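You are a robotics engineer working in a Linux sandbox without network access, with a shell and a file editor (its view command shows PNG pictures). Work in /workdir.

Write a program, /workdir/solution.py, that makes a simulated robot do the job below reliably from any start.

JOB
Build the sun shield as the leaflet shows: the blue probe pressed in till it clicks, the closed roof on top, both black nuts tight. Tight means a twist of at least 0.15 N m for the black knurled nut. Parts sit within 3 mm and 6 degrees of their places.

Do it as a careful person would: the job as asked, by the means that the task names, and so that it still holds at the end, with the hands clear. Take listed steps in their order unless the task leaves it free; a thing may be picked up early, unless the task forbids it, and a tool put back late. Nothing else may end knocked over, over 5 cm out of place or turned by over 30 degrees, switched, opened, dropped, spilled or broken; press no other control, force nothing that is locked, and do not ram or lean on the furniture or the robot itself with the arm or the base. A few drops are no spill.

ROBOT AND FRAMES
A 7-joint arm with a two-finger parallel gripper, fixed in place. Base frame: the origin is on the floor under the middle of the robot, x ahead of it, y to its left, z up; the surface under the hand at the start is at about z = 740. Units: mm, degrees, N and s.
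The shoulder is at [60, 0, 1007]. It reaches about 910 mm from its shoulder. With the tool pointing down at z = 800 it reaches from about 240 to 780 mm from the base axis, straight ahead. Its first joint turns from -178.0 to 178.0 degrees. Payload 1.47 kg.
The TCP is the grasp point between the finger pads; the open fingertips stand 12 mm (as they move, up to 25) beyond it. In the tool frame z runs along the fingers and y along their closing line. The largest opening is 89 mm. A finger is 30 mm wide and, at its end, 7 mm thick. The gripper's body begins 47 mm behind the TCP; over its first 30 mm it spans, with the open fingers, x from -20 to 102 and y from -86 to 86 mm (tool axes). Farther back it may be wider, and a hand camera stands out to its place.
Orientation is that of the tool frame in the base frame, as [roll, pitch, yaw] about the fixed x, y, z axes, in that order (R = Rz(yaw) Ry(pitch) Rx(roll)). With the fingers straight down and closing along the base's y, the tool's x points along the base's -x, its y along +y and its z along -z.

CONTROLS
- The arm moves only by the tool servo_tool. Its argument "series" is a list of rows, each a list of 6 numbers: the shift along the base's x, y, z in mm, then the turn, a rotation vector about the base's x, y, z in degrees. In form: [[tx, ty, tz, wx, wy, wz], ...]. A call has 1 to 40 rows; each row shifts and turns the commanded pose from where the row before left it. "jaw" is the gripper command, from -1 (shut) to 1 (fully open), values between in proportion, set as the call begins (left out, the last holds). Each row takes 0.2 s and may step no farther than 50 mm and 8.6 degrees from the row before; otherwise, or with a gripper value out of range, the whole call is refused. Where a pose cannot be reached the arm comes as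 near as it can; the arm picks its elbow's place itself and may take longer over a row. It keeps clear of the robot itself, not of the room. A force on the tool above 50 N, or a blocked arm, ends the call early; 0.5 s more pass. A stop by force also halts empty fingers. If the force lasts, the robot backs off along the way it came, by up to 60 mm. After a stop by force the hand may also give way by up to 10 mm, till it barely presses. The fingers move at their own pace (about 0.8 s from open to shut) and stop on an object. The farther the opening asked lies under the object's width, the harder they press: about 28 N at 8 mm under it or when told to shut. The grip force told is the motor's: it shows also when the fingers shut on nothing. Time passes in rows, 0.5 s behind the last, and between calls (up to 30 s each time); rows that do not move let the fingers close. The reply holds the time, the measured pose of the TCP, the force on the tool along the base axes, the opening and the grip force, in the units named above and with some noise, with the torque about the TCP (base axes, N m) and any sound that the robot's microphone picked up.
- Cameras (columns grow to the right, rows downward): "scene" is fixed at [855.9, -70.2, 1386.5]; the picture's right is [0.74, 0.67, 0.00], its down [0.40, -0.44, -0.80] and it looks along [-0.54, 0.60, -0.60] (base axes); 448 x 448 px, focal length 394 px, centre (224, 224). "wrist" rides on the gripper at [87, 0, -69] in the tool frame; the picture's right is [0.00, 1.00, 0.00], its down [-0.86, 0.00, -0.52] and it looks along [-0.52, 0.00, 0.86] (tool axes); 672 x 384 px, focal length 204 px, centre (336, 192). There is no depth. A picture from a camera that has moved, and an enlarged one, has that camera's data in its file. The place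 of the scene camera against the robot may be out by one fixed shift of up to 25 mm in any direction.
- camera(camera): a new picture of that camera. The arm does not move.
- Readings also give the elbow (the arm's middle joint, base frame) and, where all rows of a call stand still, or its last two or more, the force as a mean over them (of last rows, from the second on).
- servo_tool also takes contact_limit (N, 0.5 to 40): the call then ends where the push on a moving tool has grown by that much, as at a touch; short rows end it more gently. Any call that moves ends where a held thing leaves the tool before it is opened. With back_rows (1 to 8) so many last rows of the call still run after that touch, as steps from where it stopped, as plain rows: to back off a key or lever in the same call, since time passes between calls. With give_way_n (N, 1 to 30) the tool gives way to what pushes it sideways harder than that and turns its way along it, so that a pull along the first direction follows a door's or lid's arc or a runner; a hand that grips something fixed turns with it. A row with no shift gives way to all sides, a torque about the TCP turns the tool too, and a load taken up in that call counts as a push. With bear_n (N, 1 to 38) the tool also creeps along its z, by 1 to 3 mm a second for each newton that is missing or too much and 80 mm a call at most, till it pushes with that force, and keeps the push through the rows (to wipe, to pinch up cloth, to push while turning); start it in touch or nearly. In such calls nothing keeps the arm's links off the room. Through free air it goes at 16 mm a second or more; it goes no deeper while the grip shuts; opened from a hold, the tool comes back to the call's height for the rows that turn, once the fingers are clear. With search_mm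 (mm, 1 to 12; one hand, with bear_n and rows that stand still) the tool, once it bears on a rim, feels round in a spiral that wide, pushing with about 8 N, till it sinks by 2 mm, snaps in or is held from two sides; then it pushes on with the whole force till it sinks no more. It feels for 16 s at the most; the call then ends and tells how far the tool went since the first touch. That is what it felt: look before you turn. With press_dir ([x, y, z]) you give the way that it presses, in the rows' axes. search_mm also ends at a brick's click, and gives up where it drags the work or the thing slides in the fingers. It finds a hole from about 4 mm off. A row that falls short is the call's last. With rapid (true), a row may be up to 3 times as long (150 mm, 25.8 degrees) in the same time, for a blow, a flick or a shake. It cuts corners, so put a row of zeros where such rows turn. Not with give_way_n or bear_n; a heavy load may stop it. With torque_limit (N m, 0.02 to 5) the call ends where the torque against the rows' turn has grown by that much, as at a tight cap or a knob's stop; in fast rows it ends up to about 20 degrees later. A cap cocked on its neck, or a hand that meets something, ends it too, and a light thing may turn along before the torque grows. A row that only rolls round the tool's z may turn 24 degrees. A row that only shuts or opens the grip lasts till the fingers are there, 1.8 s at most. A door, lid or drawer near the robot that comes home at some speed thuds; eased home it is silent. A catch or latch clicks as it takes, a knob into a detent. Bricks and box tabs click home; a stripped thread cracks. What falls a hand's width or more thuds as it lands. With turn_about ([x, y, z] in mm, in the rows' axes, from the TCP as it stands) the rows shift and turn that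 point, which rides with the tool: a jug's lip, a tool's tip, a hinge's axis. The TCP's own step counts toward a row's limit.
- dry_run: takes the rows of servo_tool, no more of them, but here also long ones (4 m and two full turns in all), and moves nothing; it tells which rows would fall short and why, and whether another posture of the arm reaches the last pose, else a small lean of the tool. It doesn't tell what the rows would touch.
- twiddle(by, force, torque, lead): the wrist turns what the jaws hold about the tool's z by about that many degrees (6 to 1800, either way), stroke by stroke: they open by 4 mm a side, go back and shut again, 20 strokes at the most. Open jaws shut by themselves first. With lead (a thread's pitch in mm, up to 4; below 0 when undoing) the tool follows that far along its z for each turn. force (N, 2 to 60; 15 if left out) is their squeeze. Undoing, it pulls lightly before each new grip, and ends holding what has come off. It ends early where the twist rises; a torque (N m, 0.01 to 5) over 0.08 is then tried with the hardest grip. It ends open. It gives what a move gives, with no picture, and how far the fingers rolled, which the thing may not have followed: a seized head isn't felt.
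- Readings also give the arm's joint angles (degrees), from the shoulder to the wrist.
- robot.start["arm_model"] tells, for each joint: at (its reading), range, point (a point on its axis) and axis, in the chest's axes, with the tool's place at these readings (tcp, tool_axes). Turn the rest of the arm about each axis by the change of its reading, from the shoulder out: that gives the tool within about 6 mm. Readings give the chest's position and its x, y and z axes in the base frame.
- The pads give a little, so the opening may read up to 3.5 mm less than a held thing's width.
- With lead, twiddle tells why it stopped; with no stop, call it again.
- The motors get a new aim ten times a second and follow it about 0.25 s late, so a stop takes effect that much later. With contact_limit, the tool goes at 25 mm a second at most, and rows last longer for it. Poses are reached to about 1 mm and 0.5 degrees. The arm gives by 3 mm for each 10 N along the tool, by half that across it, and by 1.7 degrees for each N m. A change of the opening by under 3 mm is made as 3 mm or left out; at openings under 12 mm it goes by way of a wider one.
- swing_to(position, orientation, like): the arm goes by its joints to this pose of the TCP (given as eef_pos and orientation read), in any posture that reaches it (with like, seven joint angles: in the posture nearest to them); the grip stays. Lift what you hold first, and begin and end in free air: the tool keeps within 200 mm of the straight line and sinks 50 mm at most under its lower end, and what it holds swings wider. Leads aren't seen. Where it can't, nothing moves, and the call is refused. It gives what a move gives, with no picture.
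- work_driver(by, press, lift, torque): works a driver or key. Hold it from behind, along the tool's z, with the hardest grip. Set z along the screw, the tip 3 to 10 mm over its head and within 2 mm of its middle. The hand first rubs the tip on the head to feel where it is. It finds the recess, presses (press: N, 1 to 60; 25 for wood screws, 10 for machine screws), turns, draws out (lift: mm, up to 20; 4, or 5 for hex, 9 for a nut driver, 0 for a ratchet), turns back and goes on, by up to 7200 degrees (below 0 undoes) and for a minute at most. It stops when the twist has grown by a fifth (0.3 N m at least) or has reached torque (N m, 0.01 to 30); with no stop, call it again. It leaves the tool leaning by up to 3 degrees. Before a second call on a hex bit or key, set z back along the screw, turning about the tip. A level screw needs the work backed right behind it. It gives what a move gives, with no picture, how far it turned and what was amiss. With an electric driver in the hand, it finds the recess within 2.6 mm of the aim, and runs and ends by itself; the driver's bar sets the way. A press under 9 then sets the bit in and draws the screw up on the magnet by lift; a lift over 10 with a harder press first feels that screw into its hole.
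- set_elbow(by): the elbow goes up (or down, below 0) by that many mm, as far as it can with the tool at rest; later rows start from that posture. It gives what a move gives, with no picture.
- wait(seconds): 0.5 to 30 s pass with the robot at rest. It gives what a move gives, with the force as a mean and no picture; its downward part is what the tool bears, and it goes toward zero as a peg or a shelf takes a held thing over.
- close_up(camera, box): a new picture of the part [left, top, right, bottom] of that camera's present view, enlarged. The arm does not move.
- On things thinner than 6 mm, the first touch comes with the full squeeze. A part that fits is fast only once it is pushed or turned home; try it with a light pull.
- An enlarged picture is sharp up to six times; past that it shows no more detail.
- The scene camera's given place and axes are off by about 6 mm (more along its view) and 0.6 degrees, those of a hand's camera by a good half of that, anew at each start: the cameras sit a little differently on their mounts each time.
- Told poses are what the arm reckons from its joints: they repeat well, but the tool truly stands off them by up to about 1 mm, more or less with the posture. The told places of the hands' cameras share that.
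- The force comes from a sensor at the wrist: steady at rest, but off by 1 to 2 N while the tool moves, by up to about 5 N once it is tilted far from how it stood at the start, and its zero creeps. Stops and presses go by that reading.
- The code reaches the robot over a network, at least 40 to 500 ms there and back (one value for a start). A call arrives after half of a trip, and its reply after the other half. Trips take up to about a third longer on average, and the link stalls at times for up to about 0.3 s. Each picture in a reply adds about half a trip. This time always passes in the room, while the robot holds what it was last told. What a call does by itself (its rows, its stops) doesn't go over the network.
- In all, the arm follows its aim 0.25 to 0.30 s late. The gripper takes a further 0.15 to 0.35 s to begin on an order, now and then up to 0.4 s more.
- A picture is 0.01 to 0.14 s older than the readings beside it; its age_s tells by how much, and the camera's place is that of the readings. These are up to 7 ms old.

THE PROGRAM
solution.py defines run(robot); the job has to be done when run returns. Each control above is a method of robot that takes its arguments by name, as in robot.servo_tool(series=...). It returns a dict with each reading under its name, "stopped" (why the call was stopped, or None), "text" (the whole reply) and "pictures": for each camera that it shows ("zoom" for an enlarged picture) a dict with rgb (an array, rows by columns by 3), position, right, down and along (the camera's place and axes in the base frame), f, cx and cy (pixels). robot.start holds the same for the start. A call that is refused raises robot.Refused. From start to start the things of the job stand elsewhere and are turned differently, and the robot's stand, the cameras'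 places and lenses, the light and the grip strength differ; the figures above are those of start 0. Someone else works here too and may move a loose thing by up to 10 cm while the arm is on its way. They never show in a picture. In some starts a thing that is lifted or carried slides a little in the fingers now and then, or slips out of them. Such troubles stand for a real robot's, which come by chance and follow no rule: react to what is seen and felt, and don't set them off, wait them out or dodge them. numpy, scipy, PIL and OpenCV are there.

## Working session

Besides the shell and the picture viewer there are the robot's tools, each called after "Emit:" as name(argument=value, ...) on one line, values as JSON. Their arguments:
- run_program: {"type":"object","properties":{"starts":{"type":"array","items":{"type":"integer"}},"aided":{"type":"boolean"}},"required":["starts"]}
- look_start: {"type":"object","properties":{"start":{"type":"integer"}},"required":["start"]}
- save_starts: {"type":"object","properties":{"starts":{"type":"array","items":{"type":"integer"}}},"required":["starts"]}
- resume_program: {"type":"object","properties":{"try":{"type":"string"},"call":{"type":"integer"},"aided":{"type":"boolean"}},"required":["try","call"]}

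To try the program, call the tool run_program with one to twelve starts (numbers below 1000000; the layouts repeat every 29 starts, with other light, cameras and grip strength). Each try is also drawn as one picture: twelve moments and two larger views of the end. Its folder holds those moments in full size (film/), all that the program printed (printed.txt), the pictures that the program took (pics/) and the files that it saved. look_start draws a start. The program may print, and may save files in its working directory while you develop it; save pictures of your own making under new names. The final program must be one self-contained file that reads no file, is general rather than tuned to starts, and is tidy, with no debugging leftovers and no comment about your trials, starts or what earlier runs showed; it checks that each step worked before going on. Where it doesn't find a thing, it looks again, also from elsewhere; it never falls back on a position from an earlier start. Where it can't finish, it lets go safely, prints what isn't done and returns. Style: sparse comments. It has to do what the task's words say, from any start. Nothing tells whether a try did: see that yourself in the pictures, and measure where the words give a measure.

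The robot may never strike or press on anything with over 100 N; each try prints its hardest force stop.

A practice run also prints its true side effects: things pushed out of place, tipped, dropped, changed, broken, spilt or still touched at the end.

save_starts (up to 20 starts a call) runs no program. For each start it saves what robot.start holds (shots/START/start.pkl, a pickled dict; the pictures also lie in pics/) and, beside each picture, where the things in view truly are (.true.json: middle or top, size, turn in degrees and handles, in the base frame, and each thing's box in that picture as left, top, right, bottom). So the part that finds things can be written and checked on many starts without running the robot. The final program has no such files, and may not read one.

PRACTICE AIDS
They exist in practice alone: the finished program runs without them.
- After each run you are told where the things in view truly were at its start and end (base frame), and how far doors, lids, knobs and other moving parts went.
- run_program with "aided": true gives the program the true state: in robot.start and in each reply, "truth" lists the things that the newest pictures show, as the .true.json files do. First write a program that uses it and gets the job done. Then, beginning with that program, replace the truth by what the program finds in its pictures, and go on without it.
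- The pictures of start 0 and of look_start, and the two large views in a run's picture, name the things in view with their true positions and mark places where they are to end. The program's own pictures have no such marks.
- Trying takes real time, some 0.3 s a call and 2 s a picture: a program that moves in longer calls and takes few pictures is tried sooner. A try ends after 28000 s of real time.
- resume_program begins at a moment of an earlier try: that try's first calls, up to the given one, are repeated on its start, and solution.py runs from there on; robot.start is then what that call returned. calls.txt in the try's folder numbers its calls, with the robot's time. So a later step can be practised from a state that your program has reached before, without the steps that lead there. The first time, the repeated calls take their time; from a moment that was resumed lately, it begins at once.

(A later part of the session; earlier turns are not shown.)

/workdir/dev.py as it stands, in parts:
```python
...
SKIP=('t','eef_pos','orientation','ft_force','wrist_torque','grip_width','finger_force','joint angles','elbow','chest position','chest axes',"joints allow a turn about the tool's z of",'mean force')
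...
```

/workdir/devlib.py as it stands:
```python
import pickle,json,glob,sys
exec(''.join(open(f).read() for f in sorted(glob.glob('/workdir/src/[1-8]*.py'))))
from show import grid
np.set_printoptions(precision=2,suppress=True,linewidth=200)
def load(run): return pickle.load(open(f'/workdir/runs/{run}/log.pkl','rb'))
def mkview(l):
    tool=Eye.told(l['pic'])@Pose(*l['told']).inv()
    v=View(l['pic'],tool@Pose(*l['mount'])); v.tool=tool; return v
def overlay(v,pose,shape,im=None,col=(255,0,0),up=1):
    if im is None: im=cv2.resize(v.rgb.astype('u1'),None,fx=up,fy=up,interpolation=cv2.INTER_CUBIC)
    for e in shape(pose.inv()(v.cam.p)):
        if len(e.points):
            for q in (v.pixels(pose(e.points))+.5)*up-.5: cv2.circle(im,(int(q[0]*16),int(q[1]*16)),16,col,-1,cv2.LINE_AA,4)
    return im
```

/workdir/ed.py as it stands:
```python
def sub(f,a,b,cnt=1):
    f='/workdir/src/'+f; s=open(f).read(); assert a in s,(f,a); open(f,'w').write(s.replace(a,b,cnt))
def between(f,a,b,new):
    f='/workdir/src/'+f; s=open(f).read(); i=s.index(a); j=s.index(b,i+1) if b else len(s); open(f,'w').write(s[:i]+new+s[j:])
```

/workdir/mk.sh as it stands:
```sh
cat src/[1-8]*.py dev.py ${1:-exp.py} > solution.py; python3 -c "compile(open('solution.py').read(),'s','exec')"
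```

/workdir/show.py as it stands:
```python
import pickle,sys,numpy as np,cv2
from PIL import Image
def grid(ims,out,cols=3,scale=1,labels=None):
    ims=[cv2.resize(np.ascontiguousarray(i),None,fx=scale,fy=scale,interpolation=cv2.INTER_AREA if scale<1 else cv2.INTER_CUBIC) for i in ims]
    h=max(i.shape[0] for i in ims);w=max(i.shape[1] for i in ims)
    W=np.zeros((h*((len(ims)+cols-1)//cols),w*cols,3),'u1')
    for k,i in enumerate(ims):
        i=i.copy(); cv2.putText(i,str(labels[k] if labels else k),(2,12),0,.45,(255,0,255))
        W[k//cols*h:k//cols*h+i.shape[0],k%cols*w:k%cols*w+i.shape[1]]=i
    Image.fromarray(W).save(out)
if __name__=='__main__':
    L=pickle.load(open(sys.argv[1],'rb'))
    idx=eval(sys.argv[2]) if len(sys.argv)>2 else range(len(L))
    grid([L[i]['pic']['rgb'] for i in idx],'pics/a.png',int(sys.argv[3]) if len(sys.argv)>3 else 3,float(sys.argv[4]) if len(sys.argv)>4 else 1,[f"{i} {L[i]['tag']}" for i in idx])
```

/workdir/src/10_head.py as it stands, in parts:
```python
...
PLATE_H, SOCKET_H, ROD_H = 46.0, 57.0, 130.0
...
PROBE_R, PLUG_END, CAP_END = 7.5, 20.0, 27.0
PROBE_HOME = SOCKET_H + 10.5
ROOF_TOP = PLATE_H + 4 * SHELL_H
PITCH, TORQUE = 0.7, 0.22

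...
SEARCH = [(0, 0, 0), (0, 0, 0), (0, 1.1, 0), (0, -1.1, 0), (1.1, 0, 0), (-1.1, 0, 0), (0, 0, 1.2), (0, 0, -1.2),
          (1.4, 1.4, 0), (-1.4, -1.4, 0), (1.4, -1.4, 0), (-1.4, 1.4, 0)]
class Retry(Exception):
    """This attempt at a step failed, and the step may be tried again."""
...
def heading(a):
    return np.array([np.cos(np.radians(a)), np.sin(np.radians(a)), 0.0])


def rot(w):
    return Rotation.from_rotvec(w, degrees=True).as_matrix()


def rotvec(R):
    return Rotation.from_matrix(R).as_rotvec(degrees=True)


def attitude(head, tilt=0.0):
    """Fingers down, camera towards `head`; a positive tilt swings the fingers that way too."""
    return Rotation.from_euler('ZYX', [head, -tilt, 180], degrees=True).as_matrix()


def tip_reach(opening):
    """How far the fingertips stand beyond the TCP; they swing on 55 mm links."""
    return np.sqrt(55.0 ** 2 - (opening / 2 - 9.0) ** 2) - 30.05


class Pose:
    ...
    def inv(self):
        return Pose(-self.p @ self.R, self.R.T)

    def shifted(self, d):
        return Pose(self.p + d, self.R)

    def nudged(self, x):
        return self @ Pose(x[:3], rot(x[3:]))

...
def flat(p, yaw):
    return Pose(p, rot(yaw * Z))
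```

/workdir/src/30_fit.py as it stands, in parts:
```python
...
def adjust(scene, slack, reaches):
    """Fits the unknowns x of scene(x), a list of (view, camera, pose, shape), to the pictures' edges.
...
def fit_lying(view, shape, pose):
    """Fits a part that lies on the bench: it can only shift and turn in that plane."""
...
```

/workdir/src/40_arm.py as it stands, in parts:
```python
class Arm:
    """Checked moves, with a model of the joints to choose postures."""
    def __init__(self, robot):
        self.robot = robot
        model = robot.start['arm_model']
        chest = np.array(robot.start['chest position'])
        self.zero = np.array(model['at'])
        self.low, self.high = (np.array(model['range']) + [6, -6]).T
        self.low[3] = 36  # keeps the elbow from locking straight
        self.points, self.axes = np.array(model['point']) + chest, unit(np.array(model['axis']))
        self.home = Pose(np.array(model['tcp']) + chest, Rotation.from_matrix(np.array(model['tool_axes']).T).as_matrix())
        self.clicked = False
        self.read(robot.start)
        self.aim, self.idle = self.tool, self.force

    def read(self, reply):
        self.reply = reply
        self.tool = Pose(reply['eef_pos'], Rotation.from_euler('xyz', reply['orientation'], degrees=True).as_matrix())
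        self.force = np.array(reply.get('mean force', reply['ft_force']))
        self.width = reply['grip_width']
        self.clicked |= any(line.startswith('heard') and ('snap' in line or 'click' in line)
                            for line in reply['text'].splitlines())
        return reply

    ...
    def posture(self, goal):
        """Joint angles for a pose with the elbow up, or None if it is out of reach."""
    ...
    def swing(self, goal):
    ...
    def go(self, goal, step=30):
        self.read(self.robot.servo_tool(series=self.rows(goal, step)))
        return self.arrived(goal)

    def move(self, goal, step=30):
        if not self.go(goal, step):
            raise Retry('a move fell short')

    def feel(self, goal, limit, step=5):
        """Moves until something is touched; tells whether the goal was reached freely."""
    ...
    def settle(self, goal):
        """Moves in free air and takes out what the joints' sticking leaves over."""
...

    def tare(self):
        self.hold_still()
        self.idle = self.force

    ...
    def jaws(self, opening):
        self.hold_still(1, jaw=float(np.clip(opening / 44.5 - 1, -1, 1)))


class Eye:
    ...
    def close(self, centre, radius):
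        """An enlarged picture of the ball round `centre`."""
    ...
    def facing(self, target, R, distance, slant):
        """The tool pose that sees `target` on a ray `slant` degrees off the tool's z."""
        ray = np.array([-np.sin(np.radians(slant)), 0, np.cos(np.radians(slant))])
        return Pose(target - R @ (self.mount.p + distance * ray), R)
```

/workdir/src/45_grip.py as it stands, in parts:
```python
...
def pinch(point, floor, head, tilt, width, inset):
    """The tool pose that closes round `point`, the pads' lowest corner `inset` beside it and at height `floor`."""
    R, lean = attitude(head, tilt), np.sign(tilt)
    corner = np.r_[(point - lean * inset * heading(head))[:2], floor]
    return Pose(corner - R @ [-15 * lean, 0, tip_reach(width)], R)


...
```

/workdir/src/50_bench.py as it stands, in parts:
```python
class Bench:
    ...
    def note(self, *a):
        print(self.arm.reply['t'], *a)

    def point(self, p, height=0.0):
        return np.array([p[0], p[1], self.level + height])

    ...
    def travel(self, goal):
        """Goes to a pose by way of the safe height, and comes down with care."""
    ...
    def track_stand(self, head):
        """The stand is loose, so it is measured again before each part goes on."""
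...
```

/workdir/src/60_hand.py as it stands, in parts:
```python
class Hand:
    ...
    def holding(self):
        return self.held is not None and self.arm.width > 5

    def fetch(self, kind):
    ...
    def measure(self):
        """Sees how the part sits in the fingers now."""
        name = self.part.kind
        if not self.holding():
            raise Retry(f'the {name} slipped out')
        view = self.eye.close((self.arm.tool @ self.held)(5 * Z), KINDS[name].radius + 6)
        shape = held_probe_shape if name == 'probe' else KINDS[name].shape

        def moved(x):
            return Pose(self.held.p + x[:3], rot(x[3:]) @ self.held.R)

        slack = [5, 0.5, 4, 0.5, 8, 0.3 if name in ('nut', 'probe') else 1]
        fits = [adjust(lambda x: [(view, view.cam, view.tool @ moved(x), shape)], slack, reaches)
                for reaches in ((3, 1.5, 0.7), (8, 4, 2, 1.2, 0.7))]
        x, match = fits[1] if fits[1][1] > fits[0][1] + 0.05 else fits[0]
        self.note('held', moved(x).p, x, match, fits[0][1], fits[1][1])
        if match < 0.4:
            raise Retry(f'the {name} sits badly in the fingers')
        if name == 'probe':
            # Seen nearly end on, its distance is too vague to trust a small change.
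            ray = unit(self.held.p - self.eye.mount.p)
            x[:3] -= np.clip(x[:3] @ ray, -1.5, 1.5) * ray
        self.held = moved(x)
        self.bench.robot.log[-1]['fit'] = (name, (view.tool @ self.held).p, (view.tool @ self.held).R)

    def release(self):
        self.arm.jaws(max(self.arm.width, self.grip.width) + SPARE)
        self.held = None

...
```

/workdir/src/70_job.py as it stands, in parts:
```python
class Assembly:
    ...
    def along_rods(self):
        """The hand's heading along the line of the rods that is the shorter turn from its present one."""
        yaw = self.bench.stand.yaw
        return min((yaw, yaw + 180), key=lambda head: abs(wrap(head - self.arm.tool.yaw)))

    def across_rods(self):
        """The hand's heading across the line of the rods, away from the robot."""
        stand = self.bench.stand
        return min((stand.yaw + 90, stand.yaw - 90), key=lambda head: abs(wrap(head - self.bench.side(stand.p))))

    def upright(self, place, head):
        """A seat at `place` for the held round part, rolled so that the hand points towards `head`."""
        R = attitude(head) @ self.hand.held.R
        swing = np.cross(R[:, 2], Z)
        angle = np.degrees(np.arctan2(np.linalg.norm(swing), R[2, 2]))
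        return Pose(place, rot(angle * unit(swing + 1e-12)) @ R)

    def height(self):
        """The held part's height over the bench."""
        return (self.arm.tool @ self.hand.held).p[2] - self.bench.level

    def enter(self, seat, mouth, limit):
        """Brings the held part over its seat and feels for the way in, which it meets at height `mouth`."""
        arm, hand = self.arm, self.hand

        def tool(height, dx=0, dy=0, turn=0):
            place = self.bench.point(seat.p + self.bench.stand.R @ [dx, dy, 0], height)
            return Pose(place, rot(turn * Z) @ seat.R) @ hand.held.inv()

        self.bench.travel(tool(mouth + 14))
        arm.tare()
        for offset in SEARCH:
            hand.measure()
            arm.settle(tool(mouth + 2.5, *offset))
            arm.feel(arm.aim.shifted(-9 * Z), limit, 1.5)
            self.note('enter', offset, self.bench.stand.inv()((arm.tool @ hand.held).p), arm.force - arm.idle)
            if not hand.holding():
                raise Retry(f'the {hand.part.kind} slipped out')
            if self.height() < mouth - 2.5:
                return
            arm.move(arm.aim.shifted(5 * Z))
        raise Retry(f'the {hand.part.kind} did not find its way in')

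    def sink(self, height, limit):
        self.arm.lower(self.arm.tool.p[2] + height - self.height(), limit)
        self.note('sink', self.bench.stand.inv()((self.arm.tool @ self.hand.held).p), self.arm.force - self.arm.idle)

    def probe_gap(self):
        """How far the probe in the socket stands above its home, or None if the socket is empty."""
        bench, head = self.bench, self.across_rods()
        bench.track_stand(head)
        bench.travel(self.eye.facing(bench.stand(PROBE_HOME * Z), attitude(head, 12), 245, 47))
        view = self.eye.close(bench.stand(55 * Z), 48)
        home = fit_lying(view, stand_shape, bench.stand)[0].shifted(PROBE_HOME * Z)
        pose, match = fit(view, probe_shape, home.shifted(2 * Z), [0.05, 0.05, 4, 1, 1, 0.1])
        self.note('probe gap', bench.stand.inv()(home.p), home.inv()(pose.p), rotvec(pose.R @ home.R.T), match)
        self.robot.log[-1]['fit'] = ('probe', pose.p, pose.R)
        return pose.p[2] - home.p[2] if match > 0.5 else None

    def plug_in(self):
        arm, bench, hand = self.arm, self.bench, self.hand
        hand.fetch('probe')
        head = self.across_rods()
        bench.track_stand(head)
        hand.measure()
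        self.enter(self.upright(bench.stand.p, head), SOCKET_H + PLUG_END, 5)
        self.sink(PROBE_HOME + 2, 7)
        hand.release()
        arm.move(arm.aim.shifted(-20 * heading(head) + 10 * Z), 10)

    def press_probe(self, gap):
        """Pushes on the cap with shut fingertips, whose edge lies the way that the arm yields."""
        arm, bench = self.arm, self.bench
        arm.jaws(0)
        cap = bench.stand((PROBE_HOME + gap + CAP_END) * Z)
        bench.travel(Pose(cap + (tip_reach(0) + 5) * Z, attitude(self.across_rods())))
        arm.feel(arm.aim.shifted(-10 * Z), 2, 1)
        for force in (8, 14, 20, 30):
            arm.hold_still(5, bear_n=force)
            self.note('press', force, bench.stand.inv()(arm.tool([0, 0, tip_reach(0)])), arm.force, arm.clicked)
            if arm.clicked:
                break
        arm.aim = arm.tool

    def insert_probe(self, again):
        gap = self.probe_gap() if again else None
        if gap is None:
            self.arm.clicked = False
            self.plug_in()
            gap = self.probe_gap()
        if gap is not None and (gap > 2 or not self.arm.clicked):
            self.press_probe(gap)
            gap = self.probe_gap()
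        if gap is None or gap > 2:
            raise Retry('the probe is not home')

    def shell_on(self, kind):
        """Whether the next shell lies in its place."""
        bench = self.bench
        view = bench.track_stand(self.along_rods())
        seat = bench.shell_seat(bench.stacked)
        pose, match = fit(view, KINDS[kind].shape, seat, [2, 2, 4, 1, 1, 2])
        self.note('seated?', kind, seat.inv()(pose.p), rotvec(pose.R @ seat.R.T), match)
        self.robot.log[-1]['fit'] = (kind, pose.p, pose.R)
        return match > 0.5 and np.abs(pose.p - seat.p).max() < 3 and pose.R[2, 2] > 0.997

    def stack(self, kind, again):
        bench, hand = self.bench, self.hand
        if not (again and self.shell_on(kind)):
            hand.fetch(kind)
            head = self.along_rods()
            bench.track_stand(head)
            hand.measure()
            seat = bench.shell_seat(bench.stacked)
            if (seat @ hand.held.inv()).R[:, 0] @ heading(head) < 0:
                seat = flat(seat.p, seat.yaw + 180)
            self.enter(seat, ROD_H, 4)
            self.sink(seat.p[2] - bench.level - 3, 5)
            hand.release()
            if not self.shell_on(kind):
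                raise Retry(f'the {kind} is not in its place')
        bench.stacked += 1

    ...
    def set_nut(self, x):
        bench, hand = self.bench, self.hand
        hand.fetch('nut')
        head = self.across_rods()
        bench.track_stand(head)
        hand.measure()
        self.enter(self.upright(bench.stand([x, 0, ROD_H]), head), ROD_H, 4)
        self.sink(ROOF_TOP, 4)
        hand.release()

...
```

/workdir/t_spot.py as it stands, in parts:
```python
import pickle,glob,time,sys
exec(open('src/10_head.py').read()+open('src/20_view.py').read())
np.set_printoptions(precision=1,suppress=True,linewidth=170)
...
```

View /workdir/pics/a.png

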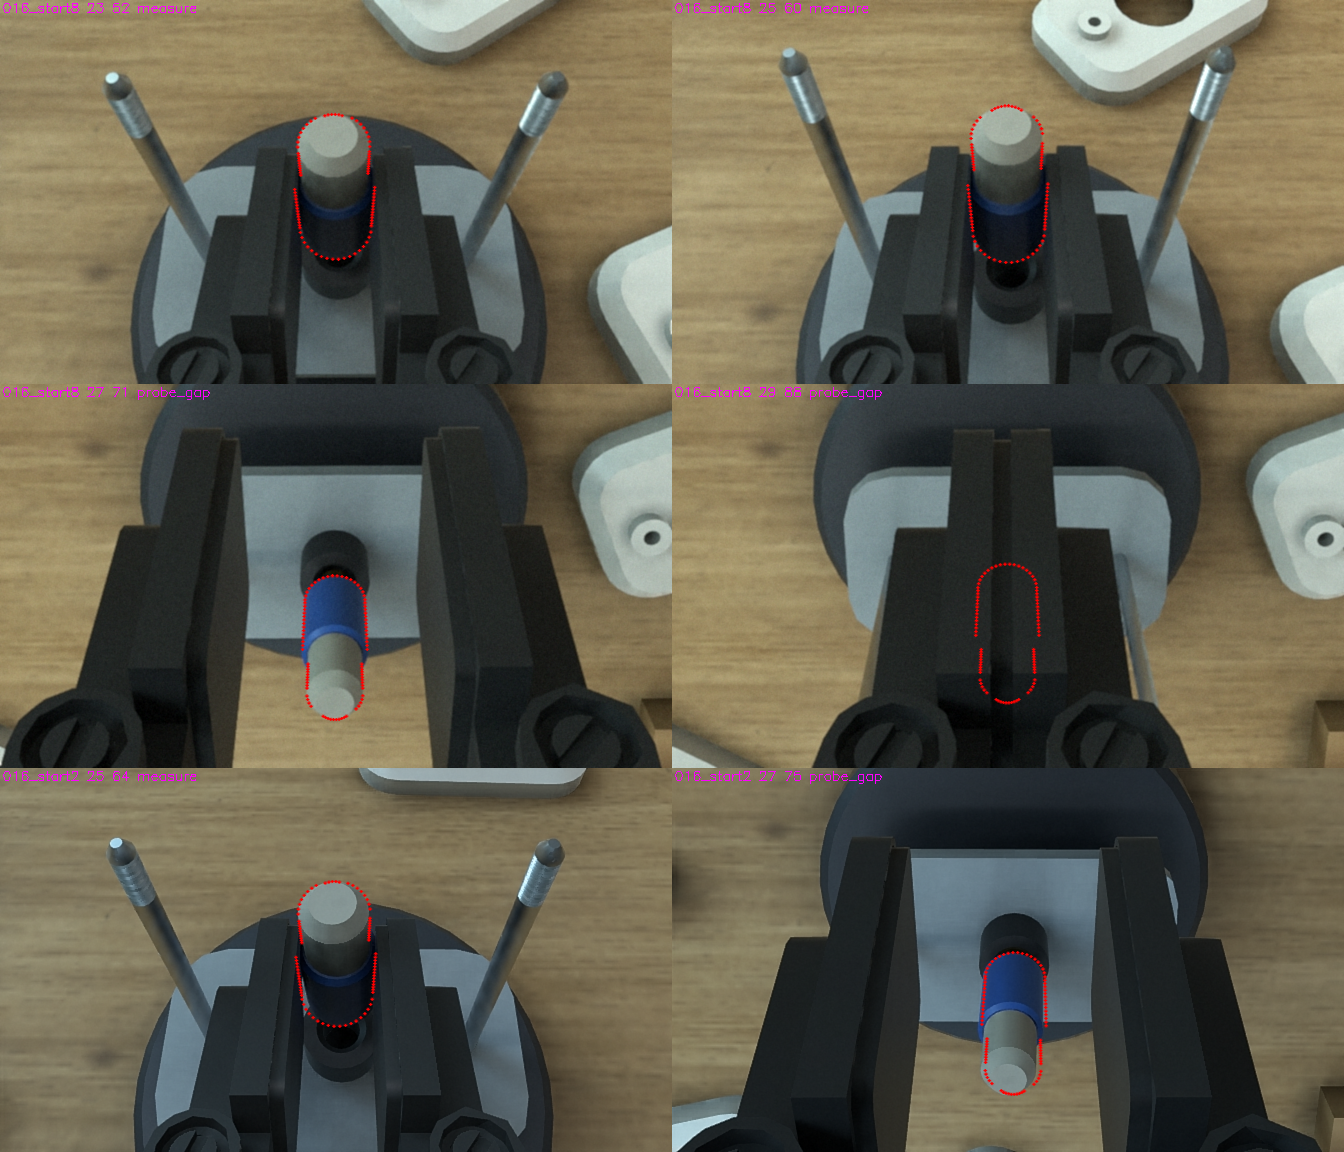

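```bash
cd /workdir && cat > exp_press.py <<'E'
def run(robot):
    arm=Arm(robot); S=flat([453.5,494.1,740.3],-45)
    def tr(tag):
        r=robot.camera(camera='scene')
        t=[x for x in r['truth'] if 'probe' in x['name'] and 'holder' not in x['name']] if isinstance(r['truth'],list) else r['truth']
        print(tag,S.inv()(arm.tool([0,0,tip_reach(arm.width)])),arm.force,arm.clicked,[(x['centre'],x['yaw'],x['tilt']) for x in t],[l for l in arm.reply['text'].splitlines() if l.split(':')[0] not in SKIP])
    tr('start')
    arm.go(arm.aim.shifted(40*Z)); tr('up')
    G=Pose(S((98.5+tip_reach(0)+4)*Z),attitude(45))
    arm.swing(G.shifted(30*Z)); arm.move(G)
    for lim in (4,10,15,20,30,38):
        arm.feel(G.shifted(-55*Z),lim,1.5); tr('feel %d'%lim)
        if arm.clicked: break
    arm.go(arm.aim.shifted(60*Z)); tr('up')
E
sh mk.sh exp_press.py
```

```text
(no output)
```

Emit:
resume_program(try="016_start8", call=80, aided=true)

```text
start 8: the program ran to its end; ended at 135 s after 19 calls; force stops 0; side effects: none; picture: runs/017_start8/film.png
truly, at the start (base frame, mm): white louvre ring middle [283.0, 480.0, 749.0], turned -78.0 degrees; white louvre ring middle [584.0, 545.0, 749.0], turned 169.0 degrees; white louvre ring middle [331.0, 658.0, 749.0], turned 89.0 degrees; white shield roof middle [541.0, 407.0, 749.0], turned 157.0 degrees; blue air probe middle [644.0, 403.0, 747.0], turned -71.0 degrees; black knurled nut middle [552.0, 633.0, 747.0], turned -87.0 degrees; black knurled nut middle [561.0, 302.0, 747.0], turned 7.0 degrees
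truly, at the end (base frame, mm): white louvre ring middle [283.0, 480.0, 749.0], turned -78.0 degrees; white louvre ring middle [584.0, 545.0, 749.0], turned 169.0 degrees; white louvre ring middle [331.0, 658.0, 749.0], turned 89.0 degrees; white shield roof middle [541.0, 407.0, 749.0], turned 157.0 degrees; blue air probe middle [497.0, 552.0, 753.0], turned 125.0 degrees; black knurled nut middle [552.0, 633.0, 747.0], turned -87.0 degrees; black knurled nut middle [561.0, 302.0, 747.0], turned 7.0 degrees; shield stand middle [454.0, 494.0, 805.0], turned -45.0 degrees; wooden probe holder middle [468.0, 331.0, 747.0], turned -45.0 degrees; shield leaflet middle [688.0, 747.0, 873.0], turned -41.0 degrees; scrap tray middle [364.0, 824.0, 754.0], turned -45.0 degrees
start [-1.61  8.04 97.1 ] [-1.36 -0.8  26.68] False [([456.0, 497.0, 814.0], -131.0, 13)] []
up [ -0.07  -0.07 111.59] [-0.2 -0.1 -0.5] False [([454.0, 494.0, 815.0], -130.0, 2)] []
feel 4 [-0.35  1.06 98.39] [-0.3  0.   0. ] False [([454.0, 494.0, 815.0], -130.0, 2)] ["stopped in row 7: the force on the tool changed by as much as was asked; the commanded pose now lies on the row's line, as far along as the tool got"]
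feel 10 [-0.75  1.5  98.59] [-0.1 -0.4  0.8] False [([454.0, 495.0, 815.0], -130.0, 3)] ["stopped in row 8: the force on the tool changed by as much as was asked; the commanded pose now lies on the row's line, as far along as the tool got"]
feel 15 [-1.4   3.76 98.3 ] [-0.5 -0.8  0.7] False [([455.0, 496.0, 815.0], -130.0, 6)] ["stopped in row 11: the force on the tool changed by as much as was asked; the commanded pose now lies on the row's line, as far along as the tool got"]
feel 20 [-2.34  8.81 98.31] [-1.  -0.7  1.7] False [([456.0, 498.0, 815.0], -131.0, 12)] ["stopped in row 13: the force on the tool changed by as much as was asked; the commanded pose now lies on the row's line, as far along as the tool got"]
feel 30 [-5.76 20.81 91.67] [ 0.5 -0.9 -3.9] False [([500.0, 553.0, 759.0], 122.0, 106)] ["stopped in row 23: the force on the tool changed by as much as was asked; the commanded pose now lies on the row's line, as far along as the tool got"]
feel 38 [-4.5  24.49 61.21] [-4.9 -6.4 14.2] False [([497.0, 552.0, 753.0], 125.0, 113)] []
up [ -4.7   22.78 110.28] [ 0.1  0.2 -0.3] False [([497.0, 552.0, 753.0], 125.0, 113)] []
```

```bash
cd /workdir && cat > t_rel.py <<'E'
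from devlib import *
ims=[]
for run,S in (('016_start8',flat([453.43,494.13,740.61],-44.9).shifted([.24,.18,0])),('016_start2',flat([312.22,423.17,740.72],-44.99).shifted([.09,.25,0])),('014_start8',flat([453.4,494.1,740.43],-44.9))):
    L=load(run); print(run)
    for i,l in enumerate(L[:27]):
        if 'measure' in l['tag'] and i>21:
            v=mkview(l); out=[]
            for sh in (base_shape,plate_shape,stand_shape):
                p,m=fit_lying(v,sh,S); out.append('%s %.2f'%(S.inv()(p.p)[:2],m))
            k,pp,R=l['fit']; P=Pose(pp,R)
            print(i,*out,'plug',p.inv()(P(-20*Z)),'origin',p.inv()(pp))
            if i==22: ims.append(overlay(v,p,stand_shape))
grid(ims[:2],'pics/a.png',2,1)
E
python3 t_rel.py
```

```text
016_start8
22 [ 0.39 -0.66] 0.54 [ 0.39 -0.67] 0.56 [ 0.4  -0.65] 0.54 plug [-0.13  1.43 72.12] origin [-0.16  1.59 92.12]
23 [ 0.52 -0.64] 0.54 [ 0.52 -0.63] 0.58 [ 0.53 -0.61] 0.56 plug [-0.41 -0.36 61.8 ] origin [-0.45  0.82 81.76]
24 [ 0.69 -0.57] 0.46 [ 0.7  -0.53] 0.52 [ 0.7  -0.51] 0.51 plug [ 0.11 -0.51 60.95] origin [ 0.17  0.8  80.9 ]
25 [ 0.63 -0.55] 0.39 [ 0.63 -0.55] 0.48 [ 0.62 -0.5 ] 0.47 plug [-0.42  2.1  61.51] origin [-0.41  2.41 81.5 ]
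016_start2
22 [ 0.47 -0.72] 0.59 [ 0.44 -0.88] 0.60 [ 0.41 -0.84] 0.57 plug [-1.59  1.39 72.36] origin [-1.56  1.52 92.36]
23 [ 0.59 -0.81] 0.59 [ 0.63 -1.02] 0.62 [ 0.58 -0.99] 0.61 plug [-2.17  1.05 61.43] origin [-2.14  1.65 81.42]
24 [ 0.43 -0.86] 0.57 [ 0.53 -1.14] 0.51 [ 0.5  -1.12] 0.53 plug [-1.69 -0.19 58.91] origin [-1.75  0.77 78.89]
25 [ 0.3 -0.8] 0.47 [ 0.28 -0.93] 0.54 [ 0.26 -0.88] 0.53 plug [-0.87  2.35 62.66] origin [-0.9   2.48 82.66]
014_start8
22 [ 0.56 -0.15] 0.55 [ 0.56 -0.12] 0.59 [ 0.56 -0.11] 0.56 plug [-0.27  0.96 71.04] origin [-0.3   1.08 91.04]
23 [ 0.51 -0.06] 0.51 [ 0.51 -0.02] 0.59 [ 0.52 -0.02] 0.56 plug [ 0.   -0.04 49.59] origin [-0.03  1.66 69.51]
```

View /workdir/pics/a.png

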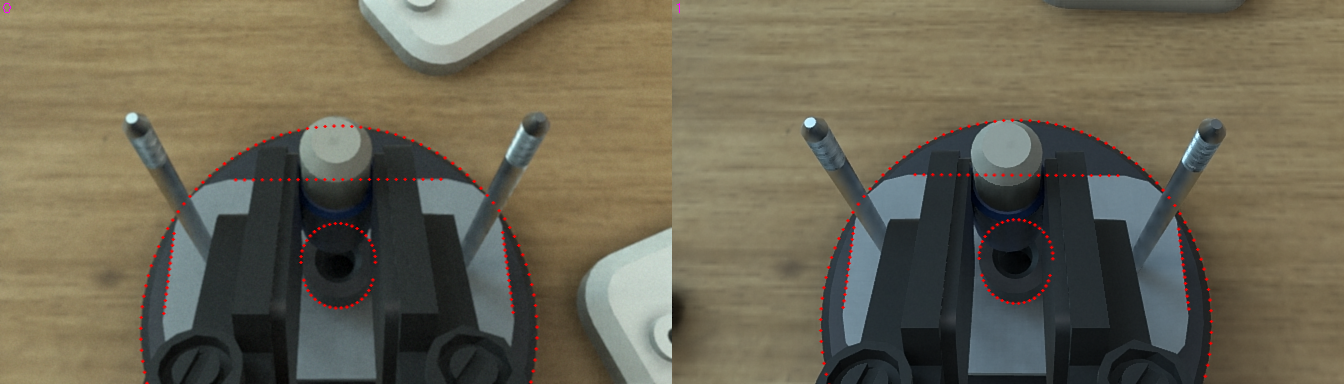

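```bash
cd /workdir && python3 - <<'E'
from ed import *
sub('40_arm.py','''    def tare(self):''','''    def press(self, force, depth):
        """Pushes down by `depth`, or to `force` or a click. A load bends the arm sideways, so it is steered straight."""
        start, unloaded, tip = self.tool, self.aim, [0, 0, tip_reach(self.width)]
        drift = np.zeros(3)
        for _ in range(24):
            load = self.force - self.idle
            if self.clicked or load[2] > force or start.p[2] - self.tool.p[2] > depth:
                break
            back = (start(tip) - self.tool(tip) + 0.15 * load) * [1, 1, 0]
            drift = (drift + 0.3 * back) * (load[2] > 1.5)
            turn = 0.7 * rotvec(start.R @ self.tool.R.T)
            row = np.r_[0.7 * back + drift - 2 * Z, turn]
            self.read(self.robot.servo_tool(series=[row.tolist()] + [[0.0] * 6] * 3))
            self.aim = Pose(self.aim.p + row[:3], rot(turn) @ self.aim.R)
            if self.reply['stopped']:
                self.aim = self.tool
                return
        if self.force[2] - self.idle[2] > 1.5:
            self.go(Pose(np.r_[unloaded.p[:2], self.tool.p[2]], unloaded.R), 8)

    def tare(self):''')
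sub('60_hand.py','''(view.tool @ self.held).R)

''','''(view.tool @ self.held).R)
        return view

''')
between('70_job.py','    def enter(','    def sink','''    def over(self, seat, height, dx=0, dy=0, turn=0):
        """The tool pose that holds the part at a height over its seat."""
        place = self.bench.point(seat.p + self.bench.stand.R @ [dx, dy, 0], height)
        return Pose(place, rot(turn * Z) @ seat.R) @ self.hand.held.inv()

    def enter(self, seat, mouth):
        """Feels for the held part's way into its seat, which it meets at height `mouth`."""
        arm, hand = self.arm, self.hand
        arm.tare()
        for offset in SEARCH:
            hand.measure()
            arm.settle(self.over(seat, mouth + 2.5, *offset))
            arm.press(4, 7)
            self.note('enter', offset, self.bench.stand.inv()((arm.tool @ hand.held).p), arm.force - arm.idle)
            if not hand.holding():
                raise Retry(f'the {hand.part.kind} slipped out')
            if self.height() < mouth - 2.5:
                return
            arm.move(arm.aim.shifted(5 * Z))
        raise Retry(f'the {hand.part.kind} did not find its way in')

''')
between('70_job.py','    def probe_gap','    def shell_on','''    def probe_gap(self):
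        """How far the probe in the socket stands above its home, or None if the socket is empty."""
        bench, head = self.bench, self.across_rods()
        bench.track_stand(head)
        self.arm.jaws(89)
        bench.travel(self.eye.facing(bench.stand(PROBE_HOME * Z), attitude(head, 5), 260, 38))
        view = self.eye.close(bench.stand(55 * Z), 48)
        socket = fit_lying(view, stand_shape, bench.stand)[0].shifted(SOCKET_H * Z)

        def fitted(gap):
            probe = Pose((PROBE_HOME - SOCKET_H + gap) * Z)
            x, match = adjust(lambda x: [(view, view.cam, socket.nudged(x) @ probe, probe_shape)],
                              [0.3, 0.05, 3, 3, 5, 0.1], (5, 2.5, 1.2, 0.7))
            self.note('probe gap', gap, bench.stand.inv()(socket.p), x, match)
            self.robot.log[-1]['fit'] = ('probe', (socket.nudged(x) @ probe).p, (socket.nudged(x) @ probe).R)
            return match, gap + x[2]

        match, gap = max(fitted(gap) for gap in (0, 4, 8))
        return gap if match > 0.5 else None

    def plug_in(self):
        arm, bench, hand = self.arm, self.bench, self.hand
        hand.fetch('probe')
        head, mouth = self.across_rods(), SOCKET_H + PLUG_END
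        bench.track_stand(head)
        hand.measure()
        bench.travel(self.over(self.upright(bench.stand.p, head), mouth + 12))
        # Seeing the socket in the same picture as the probe cancels the arm's error in this posture.
        stand, match = fit_lying(hand.measure(), stand_shape, bench.stand)
        self.note('socket', bench.stand.inv()(stand.p), match)
        if match < 0.3:
            raise Retry('the stand has moved')
        self.enter(self.upright(stand.p, head), mouth)
        arm.press(PUSH, 12)
        self.note('pressed', stand.inv()((arm.tool @ hand.held).p), arm.clicked)
        hand.release()
        arm.move(arm.aim.shifted(-20 * heading(head) + 10 * Z), 10)

    def press_probe(self, gap):
        """Takes the standing probe by its cap, with the fingertips over its shoulder, and pushes."""
        arm, bench = self.arm, self.bench
        shoulder = bench.stand((PROBE_HOME + gap + 13) * Z)
        arm.jaws(24)
        bench.travel(pinch(shoulder, shoulder[2], self.along_rods(), 0, 12, 0))
        arm.tare()
        arm.jaws(0)
        arm.clicked = False
        arm.press(PUSH, gap + 6)
        self.note('pressed', bench.stand.inv()(arm.tool([0,0,24.9])), arm.clicked)
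        arm.jaws(24)

    def insert_probe(self, again):
        gap = self.probe_gap() if again else None
        if gap is None:
            self.arm.clicked = False
            self.plug_in()
            gap = self.probe_gap()
        if gap is not None and (gap > 2 or not self.arm.clicked):
            self.press_probe(gap)
            gap = self.probe_gap()
        if gap is None or gap > 2:
            raise Retry('the probe is not home')

''')
sub('70_job.py','''            self.enter(seat, ROD_H, 4)
''','''            bench.travel(self.over(seat, ROD_H + 14))
            self.enter(seat, ROD_H)
''')
sub('70_job.py','''        self.enter(self.upright(bench.stand([x, 0, ROD_H]), head), ROD_H, 4)
''','''        seat = self.upright(bench.stand([x, 0, ROD_H]), head)
        bench.travel(self.over(seat, ROD_H + 14))
        self.enter(seat, ROD_H)
''')
sub('10_head.py','PITCH, TORQUE = 0.7, 0.22','PITCH, TORQUE, PUSH = 0.7, 0.22, 30.0')
# the click only ends the press in which it is heard
sub('40_arm.py','''        drift = np.zeros(3)
        for _ in range(24):
            load = self.force - self.idle
            if self.clicked or''','''        drift, clicks = np.zeros(3), self.clicks
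        for _ in range(24):
            load = self.force - self.idle
            if self.clicks > clicks or''')
sub('40_arm.py',"self.clicked = False","self.clicks = 0")
sub('40_arm.py',"self.clicked |= any(","self.clicks += any(")
s=open('src/70_job.py').read()
s=s.replace("        arm.clicked = False\n        arm.press","        arm.press").replace("self.arm.clicked = False","self.arm.clicks = 0").replace("arm.clicked","arm.clicks")
open('src/70_job.py','w').write(s)
E
sh mk.sh
```

```text
(no output)
```

Emit:
run_program(starts=[2,8], aided=true)

```text
start 2: the program ran to its end; ended at 862 s after 373 calls; force stops 0; side effects: none; picture: runs/018_start2/film.png
truly, at the start (base frame, mm): white louvre ring middle [140.0, 420.0, 749.0], turned 149.0 degrees; white louvre ring middle [180.0, 601.0, 749.0], turned 70.0 degrees; white louvre ring middle [450.0, 487.0, 749.0], turned 133.0 degrees; white shield roof middle [214.0, 306.0, 749.0], turned 105.0 degrees; blue air probe middle [458.0, 304.0, 747.0], turned 105.0 degrees; black knurled nut middle [224.0, 503.0, 747.0], turned -131.0 degrees; black knurled nut middle [397.0, 223.0, 747.0], turned -155.0 degrees; wooden probe holder middle [327.0, 260.0, 747.0], turned -45.0 degrees; shield stand middle [313.0, 423.0, 805.0], turned -45.0 degrees
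truly, at the end (base frame, mm): white louvre ring middle [311.0, 424.0, 813.0], turned 134.0 degrees; white louvre ring middle [311.0, 424.0, 831.0], turned 134.0 degrees; white louvre ring middle [311.0, 424.0, 795.0], turned 134.0 degrees; white shield roof middle [311.0, 424.0, 849.0], turned 134.0 degrees; black knurled nut middle [332.0, 402.0, 865.0], turned 104.0 degrees; black knurled nut middle [290.0, 445.0, 865.0], turned 122.0 degrees; shield stand middle [311.0, 423.0, 805.0], turned -46.0 degrees; wooden probe holder middle [327.0, 260.0, 747.0], turned -45.0 degrees; shield leaflet middle [550.0, 691.0, 873.0], turned -46.0 degrees; scrap tray middle [223.0, 753.0, 754.0], turned -45.0 degrees
   0.05  0.01 -0.01 -0.44  0.  ] 0.78 0.78 0.78
364.1 enter (0, 0, 0) [ 30.54  -0.57 124.21] [-1.21 -2.73  1.24]
370.1 sink [ 30.78  -1.32 121.5 ] [-0.12  0.13  0.27]
374.8 track [-0.13  0.15  0.  ] -0.002295422292263538 0.475
374.8    top [ -0.68   0.18 100.  ] 0.12400663623199648 0.6893939393939394
376.6 nut [ 29.82  -0.33 122.05] [ 0.08 -0.1  -0.  ] 1.0
381.6 nut [ 29.56  -0.41 121.86] [ 0.07 -0.13  0.  ] 1.0
411.8 nut [ 29.79  -0.6  121.38] [ 0.12 -0.11  0.  ] 1.0
444.9 nut [ 29.77  -0.61 120.48] [ 0.08 -0.1   0.  ] 1.0
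478.5 nut [ 29.79  -0.55 119.51] [ 0.08 -0.07  0.  ] 1.0
509.9 nut [ 30.08  -0.73 119.35] [ 0.14 -0.09  0.  ] 1.0
540.4 nut [ 30.28  -0.86 118.48] [ 0.13 -0.09 -0.  ] 0.99
570.5 nut [ 30.3   -0.87 117.67] [ 0.09 -0.08 -0.  ] 0.95
589.5 track [ 1.08 -0.58  0.  ] 0.015577524413885158 0.5083333333333333
589.5    top [ -0.71   0.46 100.  ] -1.305291945822745 0.7045454545454546
591.2 nut [ 29.47  -0.13 118.22] [ 0.04 -0.11 -0.  ] 0.98
595.8 locate nut [396.66 223.31 740.13] [-1.    1.28  0.  ] 0.88
595.8 grip nut 24 True 0 0.3 45.00000000000001
605.2 locate nut [396.58 223.24 740.13] [-0.08 -0.07  0.  ] 1.0
607.6 locate nut [396.48 223.26 740.13] [-0.1   0.02  0.  ] 1.0
609.8 locate nut [396.46 223.14 740.13] [-0.02 -0.12  0.  ] 0.86
617.2 track [-0.24  0.04  0.  ] -0.17954562333164859 0.5
617.2    top [ -0.69   0.44 100.  ] -0.5866114206274347 0.696969696969697
617.2 held [-1.37  0.04 27.64] [-0.64  0.22  0.17 -0.01 -0.01  0.  ] 0.74 0.74 0.74
623.3 held [-1.41  0.09 27.79] [-0.04  0.05  0.15 -0.07  0.27  0.  ] 0.8 0.8 0.8
633.2 enter (0, 0, 0) [-29.75  -0.03 124.39] [-1.23 -2.95  0.54]
642.6 sink [-29.82  -0.57 121.79] [ 0.43  0.34 -0.11]
646.5 track [-0.55 -0.67  0.  ] 0.18024494151592307 0.49166666666666664
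646.5    top [ -0.72   0.44 100.  ] -1.5631370392065662 0.48484848484848486
648.4 nut [-30.09  -0.1  121.4 ] [ 0.07 -0.06 -0.  ] 1.0
653.4 nut [-30.34   0.09 121.72] [ 0.04 -0.05  0.  ] 0.98
683.9 nut [-30.75   0.02 121.25] [ 0.07 -0.1  -0.  ] 1.0
714.9 nut [-31.11  -0.02 120.65] [ 0.06 -0.11 -0.  ] 1.0
746.5 nut [-31.12  -0.17 119.78] [ 0.11 -0.1  -0.  ] 1.0
777.3 nut [-31.32  -0.21 118.87] [ 0.08 -0.09 -0.  ] 1.0
807.5 nut [-31.54  -0.19 118.25] [ 0.07 -0.09 -0.  ] 1.0
837.5 nut [-31.47  -0.27 117.71] [ 0.11 -0.08 -0.  ] 0.95
860.0 track [-1.22  0.29  0.  ] 0.002225498534301096 0.48333333333333334
860.0    top [ -0.8    0.42 100.  ] 0.6611845935640304 0.5075757575757576
861.9 nut [-30.5   -0.01 117.9 ] [ 0.01 -0.11  0.  ] 0.98
DONE

start 8: the program ran to its end; ended at 1159 s after 600 calls; force stops 0; side effects: none; picture: runs/018_start8/film.png
truly, at the start (base frame, mm): white louvre ring middle [283.0, 480.0, 749.0], turned -78.0 degrees; white louvre ring middle [584.0, 545.0, 749.0], turned 169.0 degrees; white louvre ring middle [331.0, 658.0, 749.0], turned 89.0 degrees; white shield roof middle [541.0, 407.0, 749.0], turned 157.0 degrees; blue air probe middle [644.0, 403.0, 747.0], turned -71.0 degrees; black knurled nut middle [552.0, 633.0, 747.0], turned -87.0 degrees; black knurled nut middle [561.0, 302.0, 747.0], turned 7.0 degrees
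truly, at the end (base frame, mm): white louvre ring middle [454.0, 494.0, 795.0], turned -45.0 degrees; white louvre ring middle [454.0, 493.0, 831.0], turned 136.0 degrees; white louvre ring middle [454.0, 494.0, 813.0], turned 135.0 degrees; white shield roof middle [454.0, 493.0, 849.0], turned 136.0 degrees; black knurled nut middle [475.0, 472.0, 865.0], turned -126.0 degrees; black knurled nut middle [433.0, 514.0, 865.0], turned -32.0 degrees; shield stand middle [454.0, 493.0, 805.0], turned -45.0 degrees; wooden probe holder middle [468.0, 331.0, 747.0], turned -45.0 degrees; shield leaflet middle [688.0, 747.0, 873.0], turned -41.0 degrees; scrap tray middle [364.0, 824.0, 754.0], turned -45.0 degrees
8  0.03  0.17 -0.02  0.8  -0.  ] 0.66 0.66 0.66
674.9 enter (0, 0, 0) [ 29.86  -1.06 124.36] [-2.01 -0.42 -0.68]
680.7 sink [ 29.83   0.47 120.95] [-0.45  0.13  0.02]
684.5 track [ 0.14 -0.24  0.  ] -0.2816884291094084 0.475
684.5    top [  0.56   0.29 100.  ] 0.17397225138020644 0.696969696969697
686.3 nut [ 29.92  -0.1  121.56] [ 0.06 -0.07 -0.  ] 1.0
691.3 nut [ 29.92  -0.06 121.64] [ 0.08 -0.08 -0.  ] 1.0
720.7 nut [ 29.8    0.03 121.1 ] [ 0.06 -0.08 -0.  ] 1.0
750.4 nut [ 30.05  -0.02 120.74] [ 0.12 -0.07  0.  ] 1.0
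780.1 nut [ 29.99  -0.02 119.73] [ 0.08 -0.09  0.  ] 1.0
810.1 nut [ 29.85   0.11 118.99] [ 0.06 -0.07  0.  ] 1.0
841.7 nut [ 29.91   0.06 118.49] [ 0.1  -0.09 -0.  ] 0.97
873.9 nut [ 30.05  -0.01 117.98] [ 0.1  -0.08  0.  ] 0.95
892.6 track [0.38 0.01 0.  ] -0.2140196689308027 0.4666666666666667
892.6    top [  0.55   0.41 100.  ] 0.15621688100259234 0.7272727272727273
894.4 nut [ 29.91  -0.05 117.66] [ 0.05 -0.06  0.  ] 0.97
899.0 locate nut [560.38 302.78 740.37] [-1.26  2.12  0.  ] 1.0
899.0 grip nut 24 True 0 0.3 45.00000000000001
909.3 locate nut [560.2  302.74 740.37] [-0.18 -0.04  0.  ] 1.0
911.5 locate nut [560.09 302.56 740.37] [-0.11 -0.18  0.  ] 0.97
913.5 locate nut [560.19 302.81 740.37] [0.1  0.25 0.  ] 0.86
919.9 track [0.03 0.07 0.  ] -0.22035778848237442 0.49166666666666664
919.9    top [  0.55   0.34 100.  ] 0.1953990212749659 0.7196969696969697
919.9 held [-0.97 -0.11 28.08] [-0.89  0.06  0.55  0.   -0.33 -0.  ] 0.49 0.49 0.49
925.0 held [-0.93 -0.08 27.08] [ 0.04  0.03 -1.01 -0.01  0.7  -0.  ] 0.61 0.61 0.61
932.8 enter (0, 0, 0) [-30.41  -0.79 126.37] [-2.62 -1.19  1.16]
945.1 sink [-30.55  -1.68 121.36] [-0.26 -0.31  0.24]
949.1 track [-0.19 -0.2   0.  ] 0.11447219990685653 0.48333333333333334
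949.1    top [  0.68   0.44 100.  ] 0.04670123696269002 0.5
950.9 nut [-29.96  -0.12 121.31] [ 0.08 -0.08 -0.  ] 1.0
955.8 nut [-29.89  -0.05 121.91] [ 0.07 -0.07  0.  ] 1.0
985.4 nut [-29.98   0.1  121.06] [ 0.06 -0.08  0.  ] 1.0
1016.7 nut [-30.02   0.01 120.51] [ 0.09 -0.11 -0.  ] 1.0
1045.8 nut [-30.    -0.02 119.81] [ 0.09 -0.09 -0.  ] 1.0
1077.7 nut [-30.11   0.02 119.09] [ 0.08 -0.09 -0.  ] 1.0
1107.9 nut [-30.12  -0.15 118.47] [ 0.11 -0.11 -0.  ] 0.97
1137.9 nut [-30.27  -0.23 117.93] [ 0.08 -0.09 -0.  ] 0.93
1157.2 track [-0.14 -0.42  0.  ] -0.20314847975777184 0.4666666666666667
1157.2    top [  0.6    0.33 100.  ] 0.34256864657456276 0.48484848484848486
1159.0 nut [-30.17   0.29 116.96] [ 0.02 -0.04 -0.  ] 0.97
DONE
```

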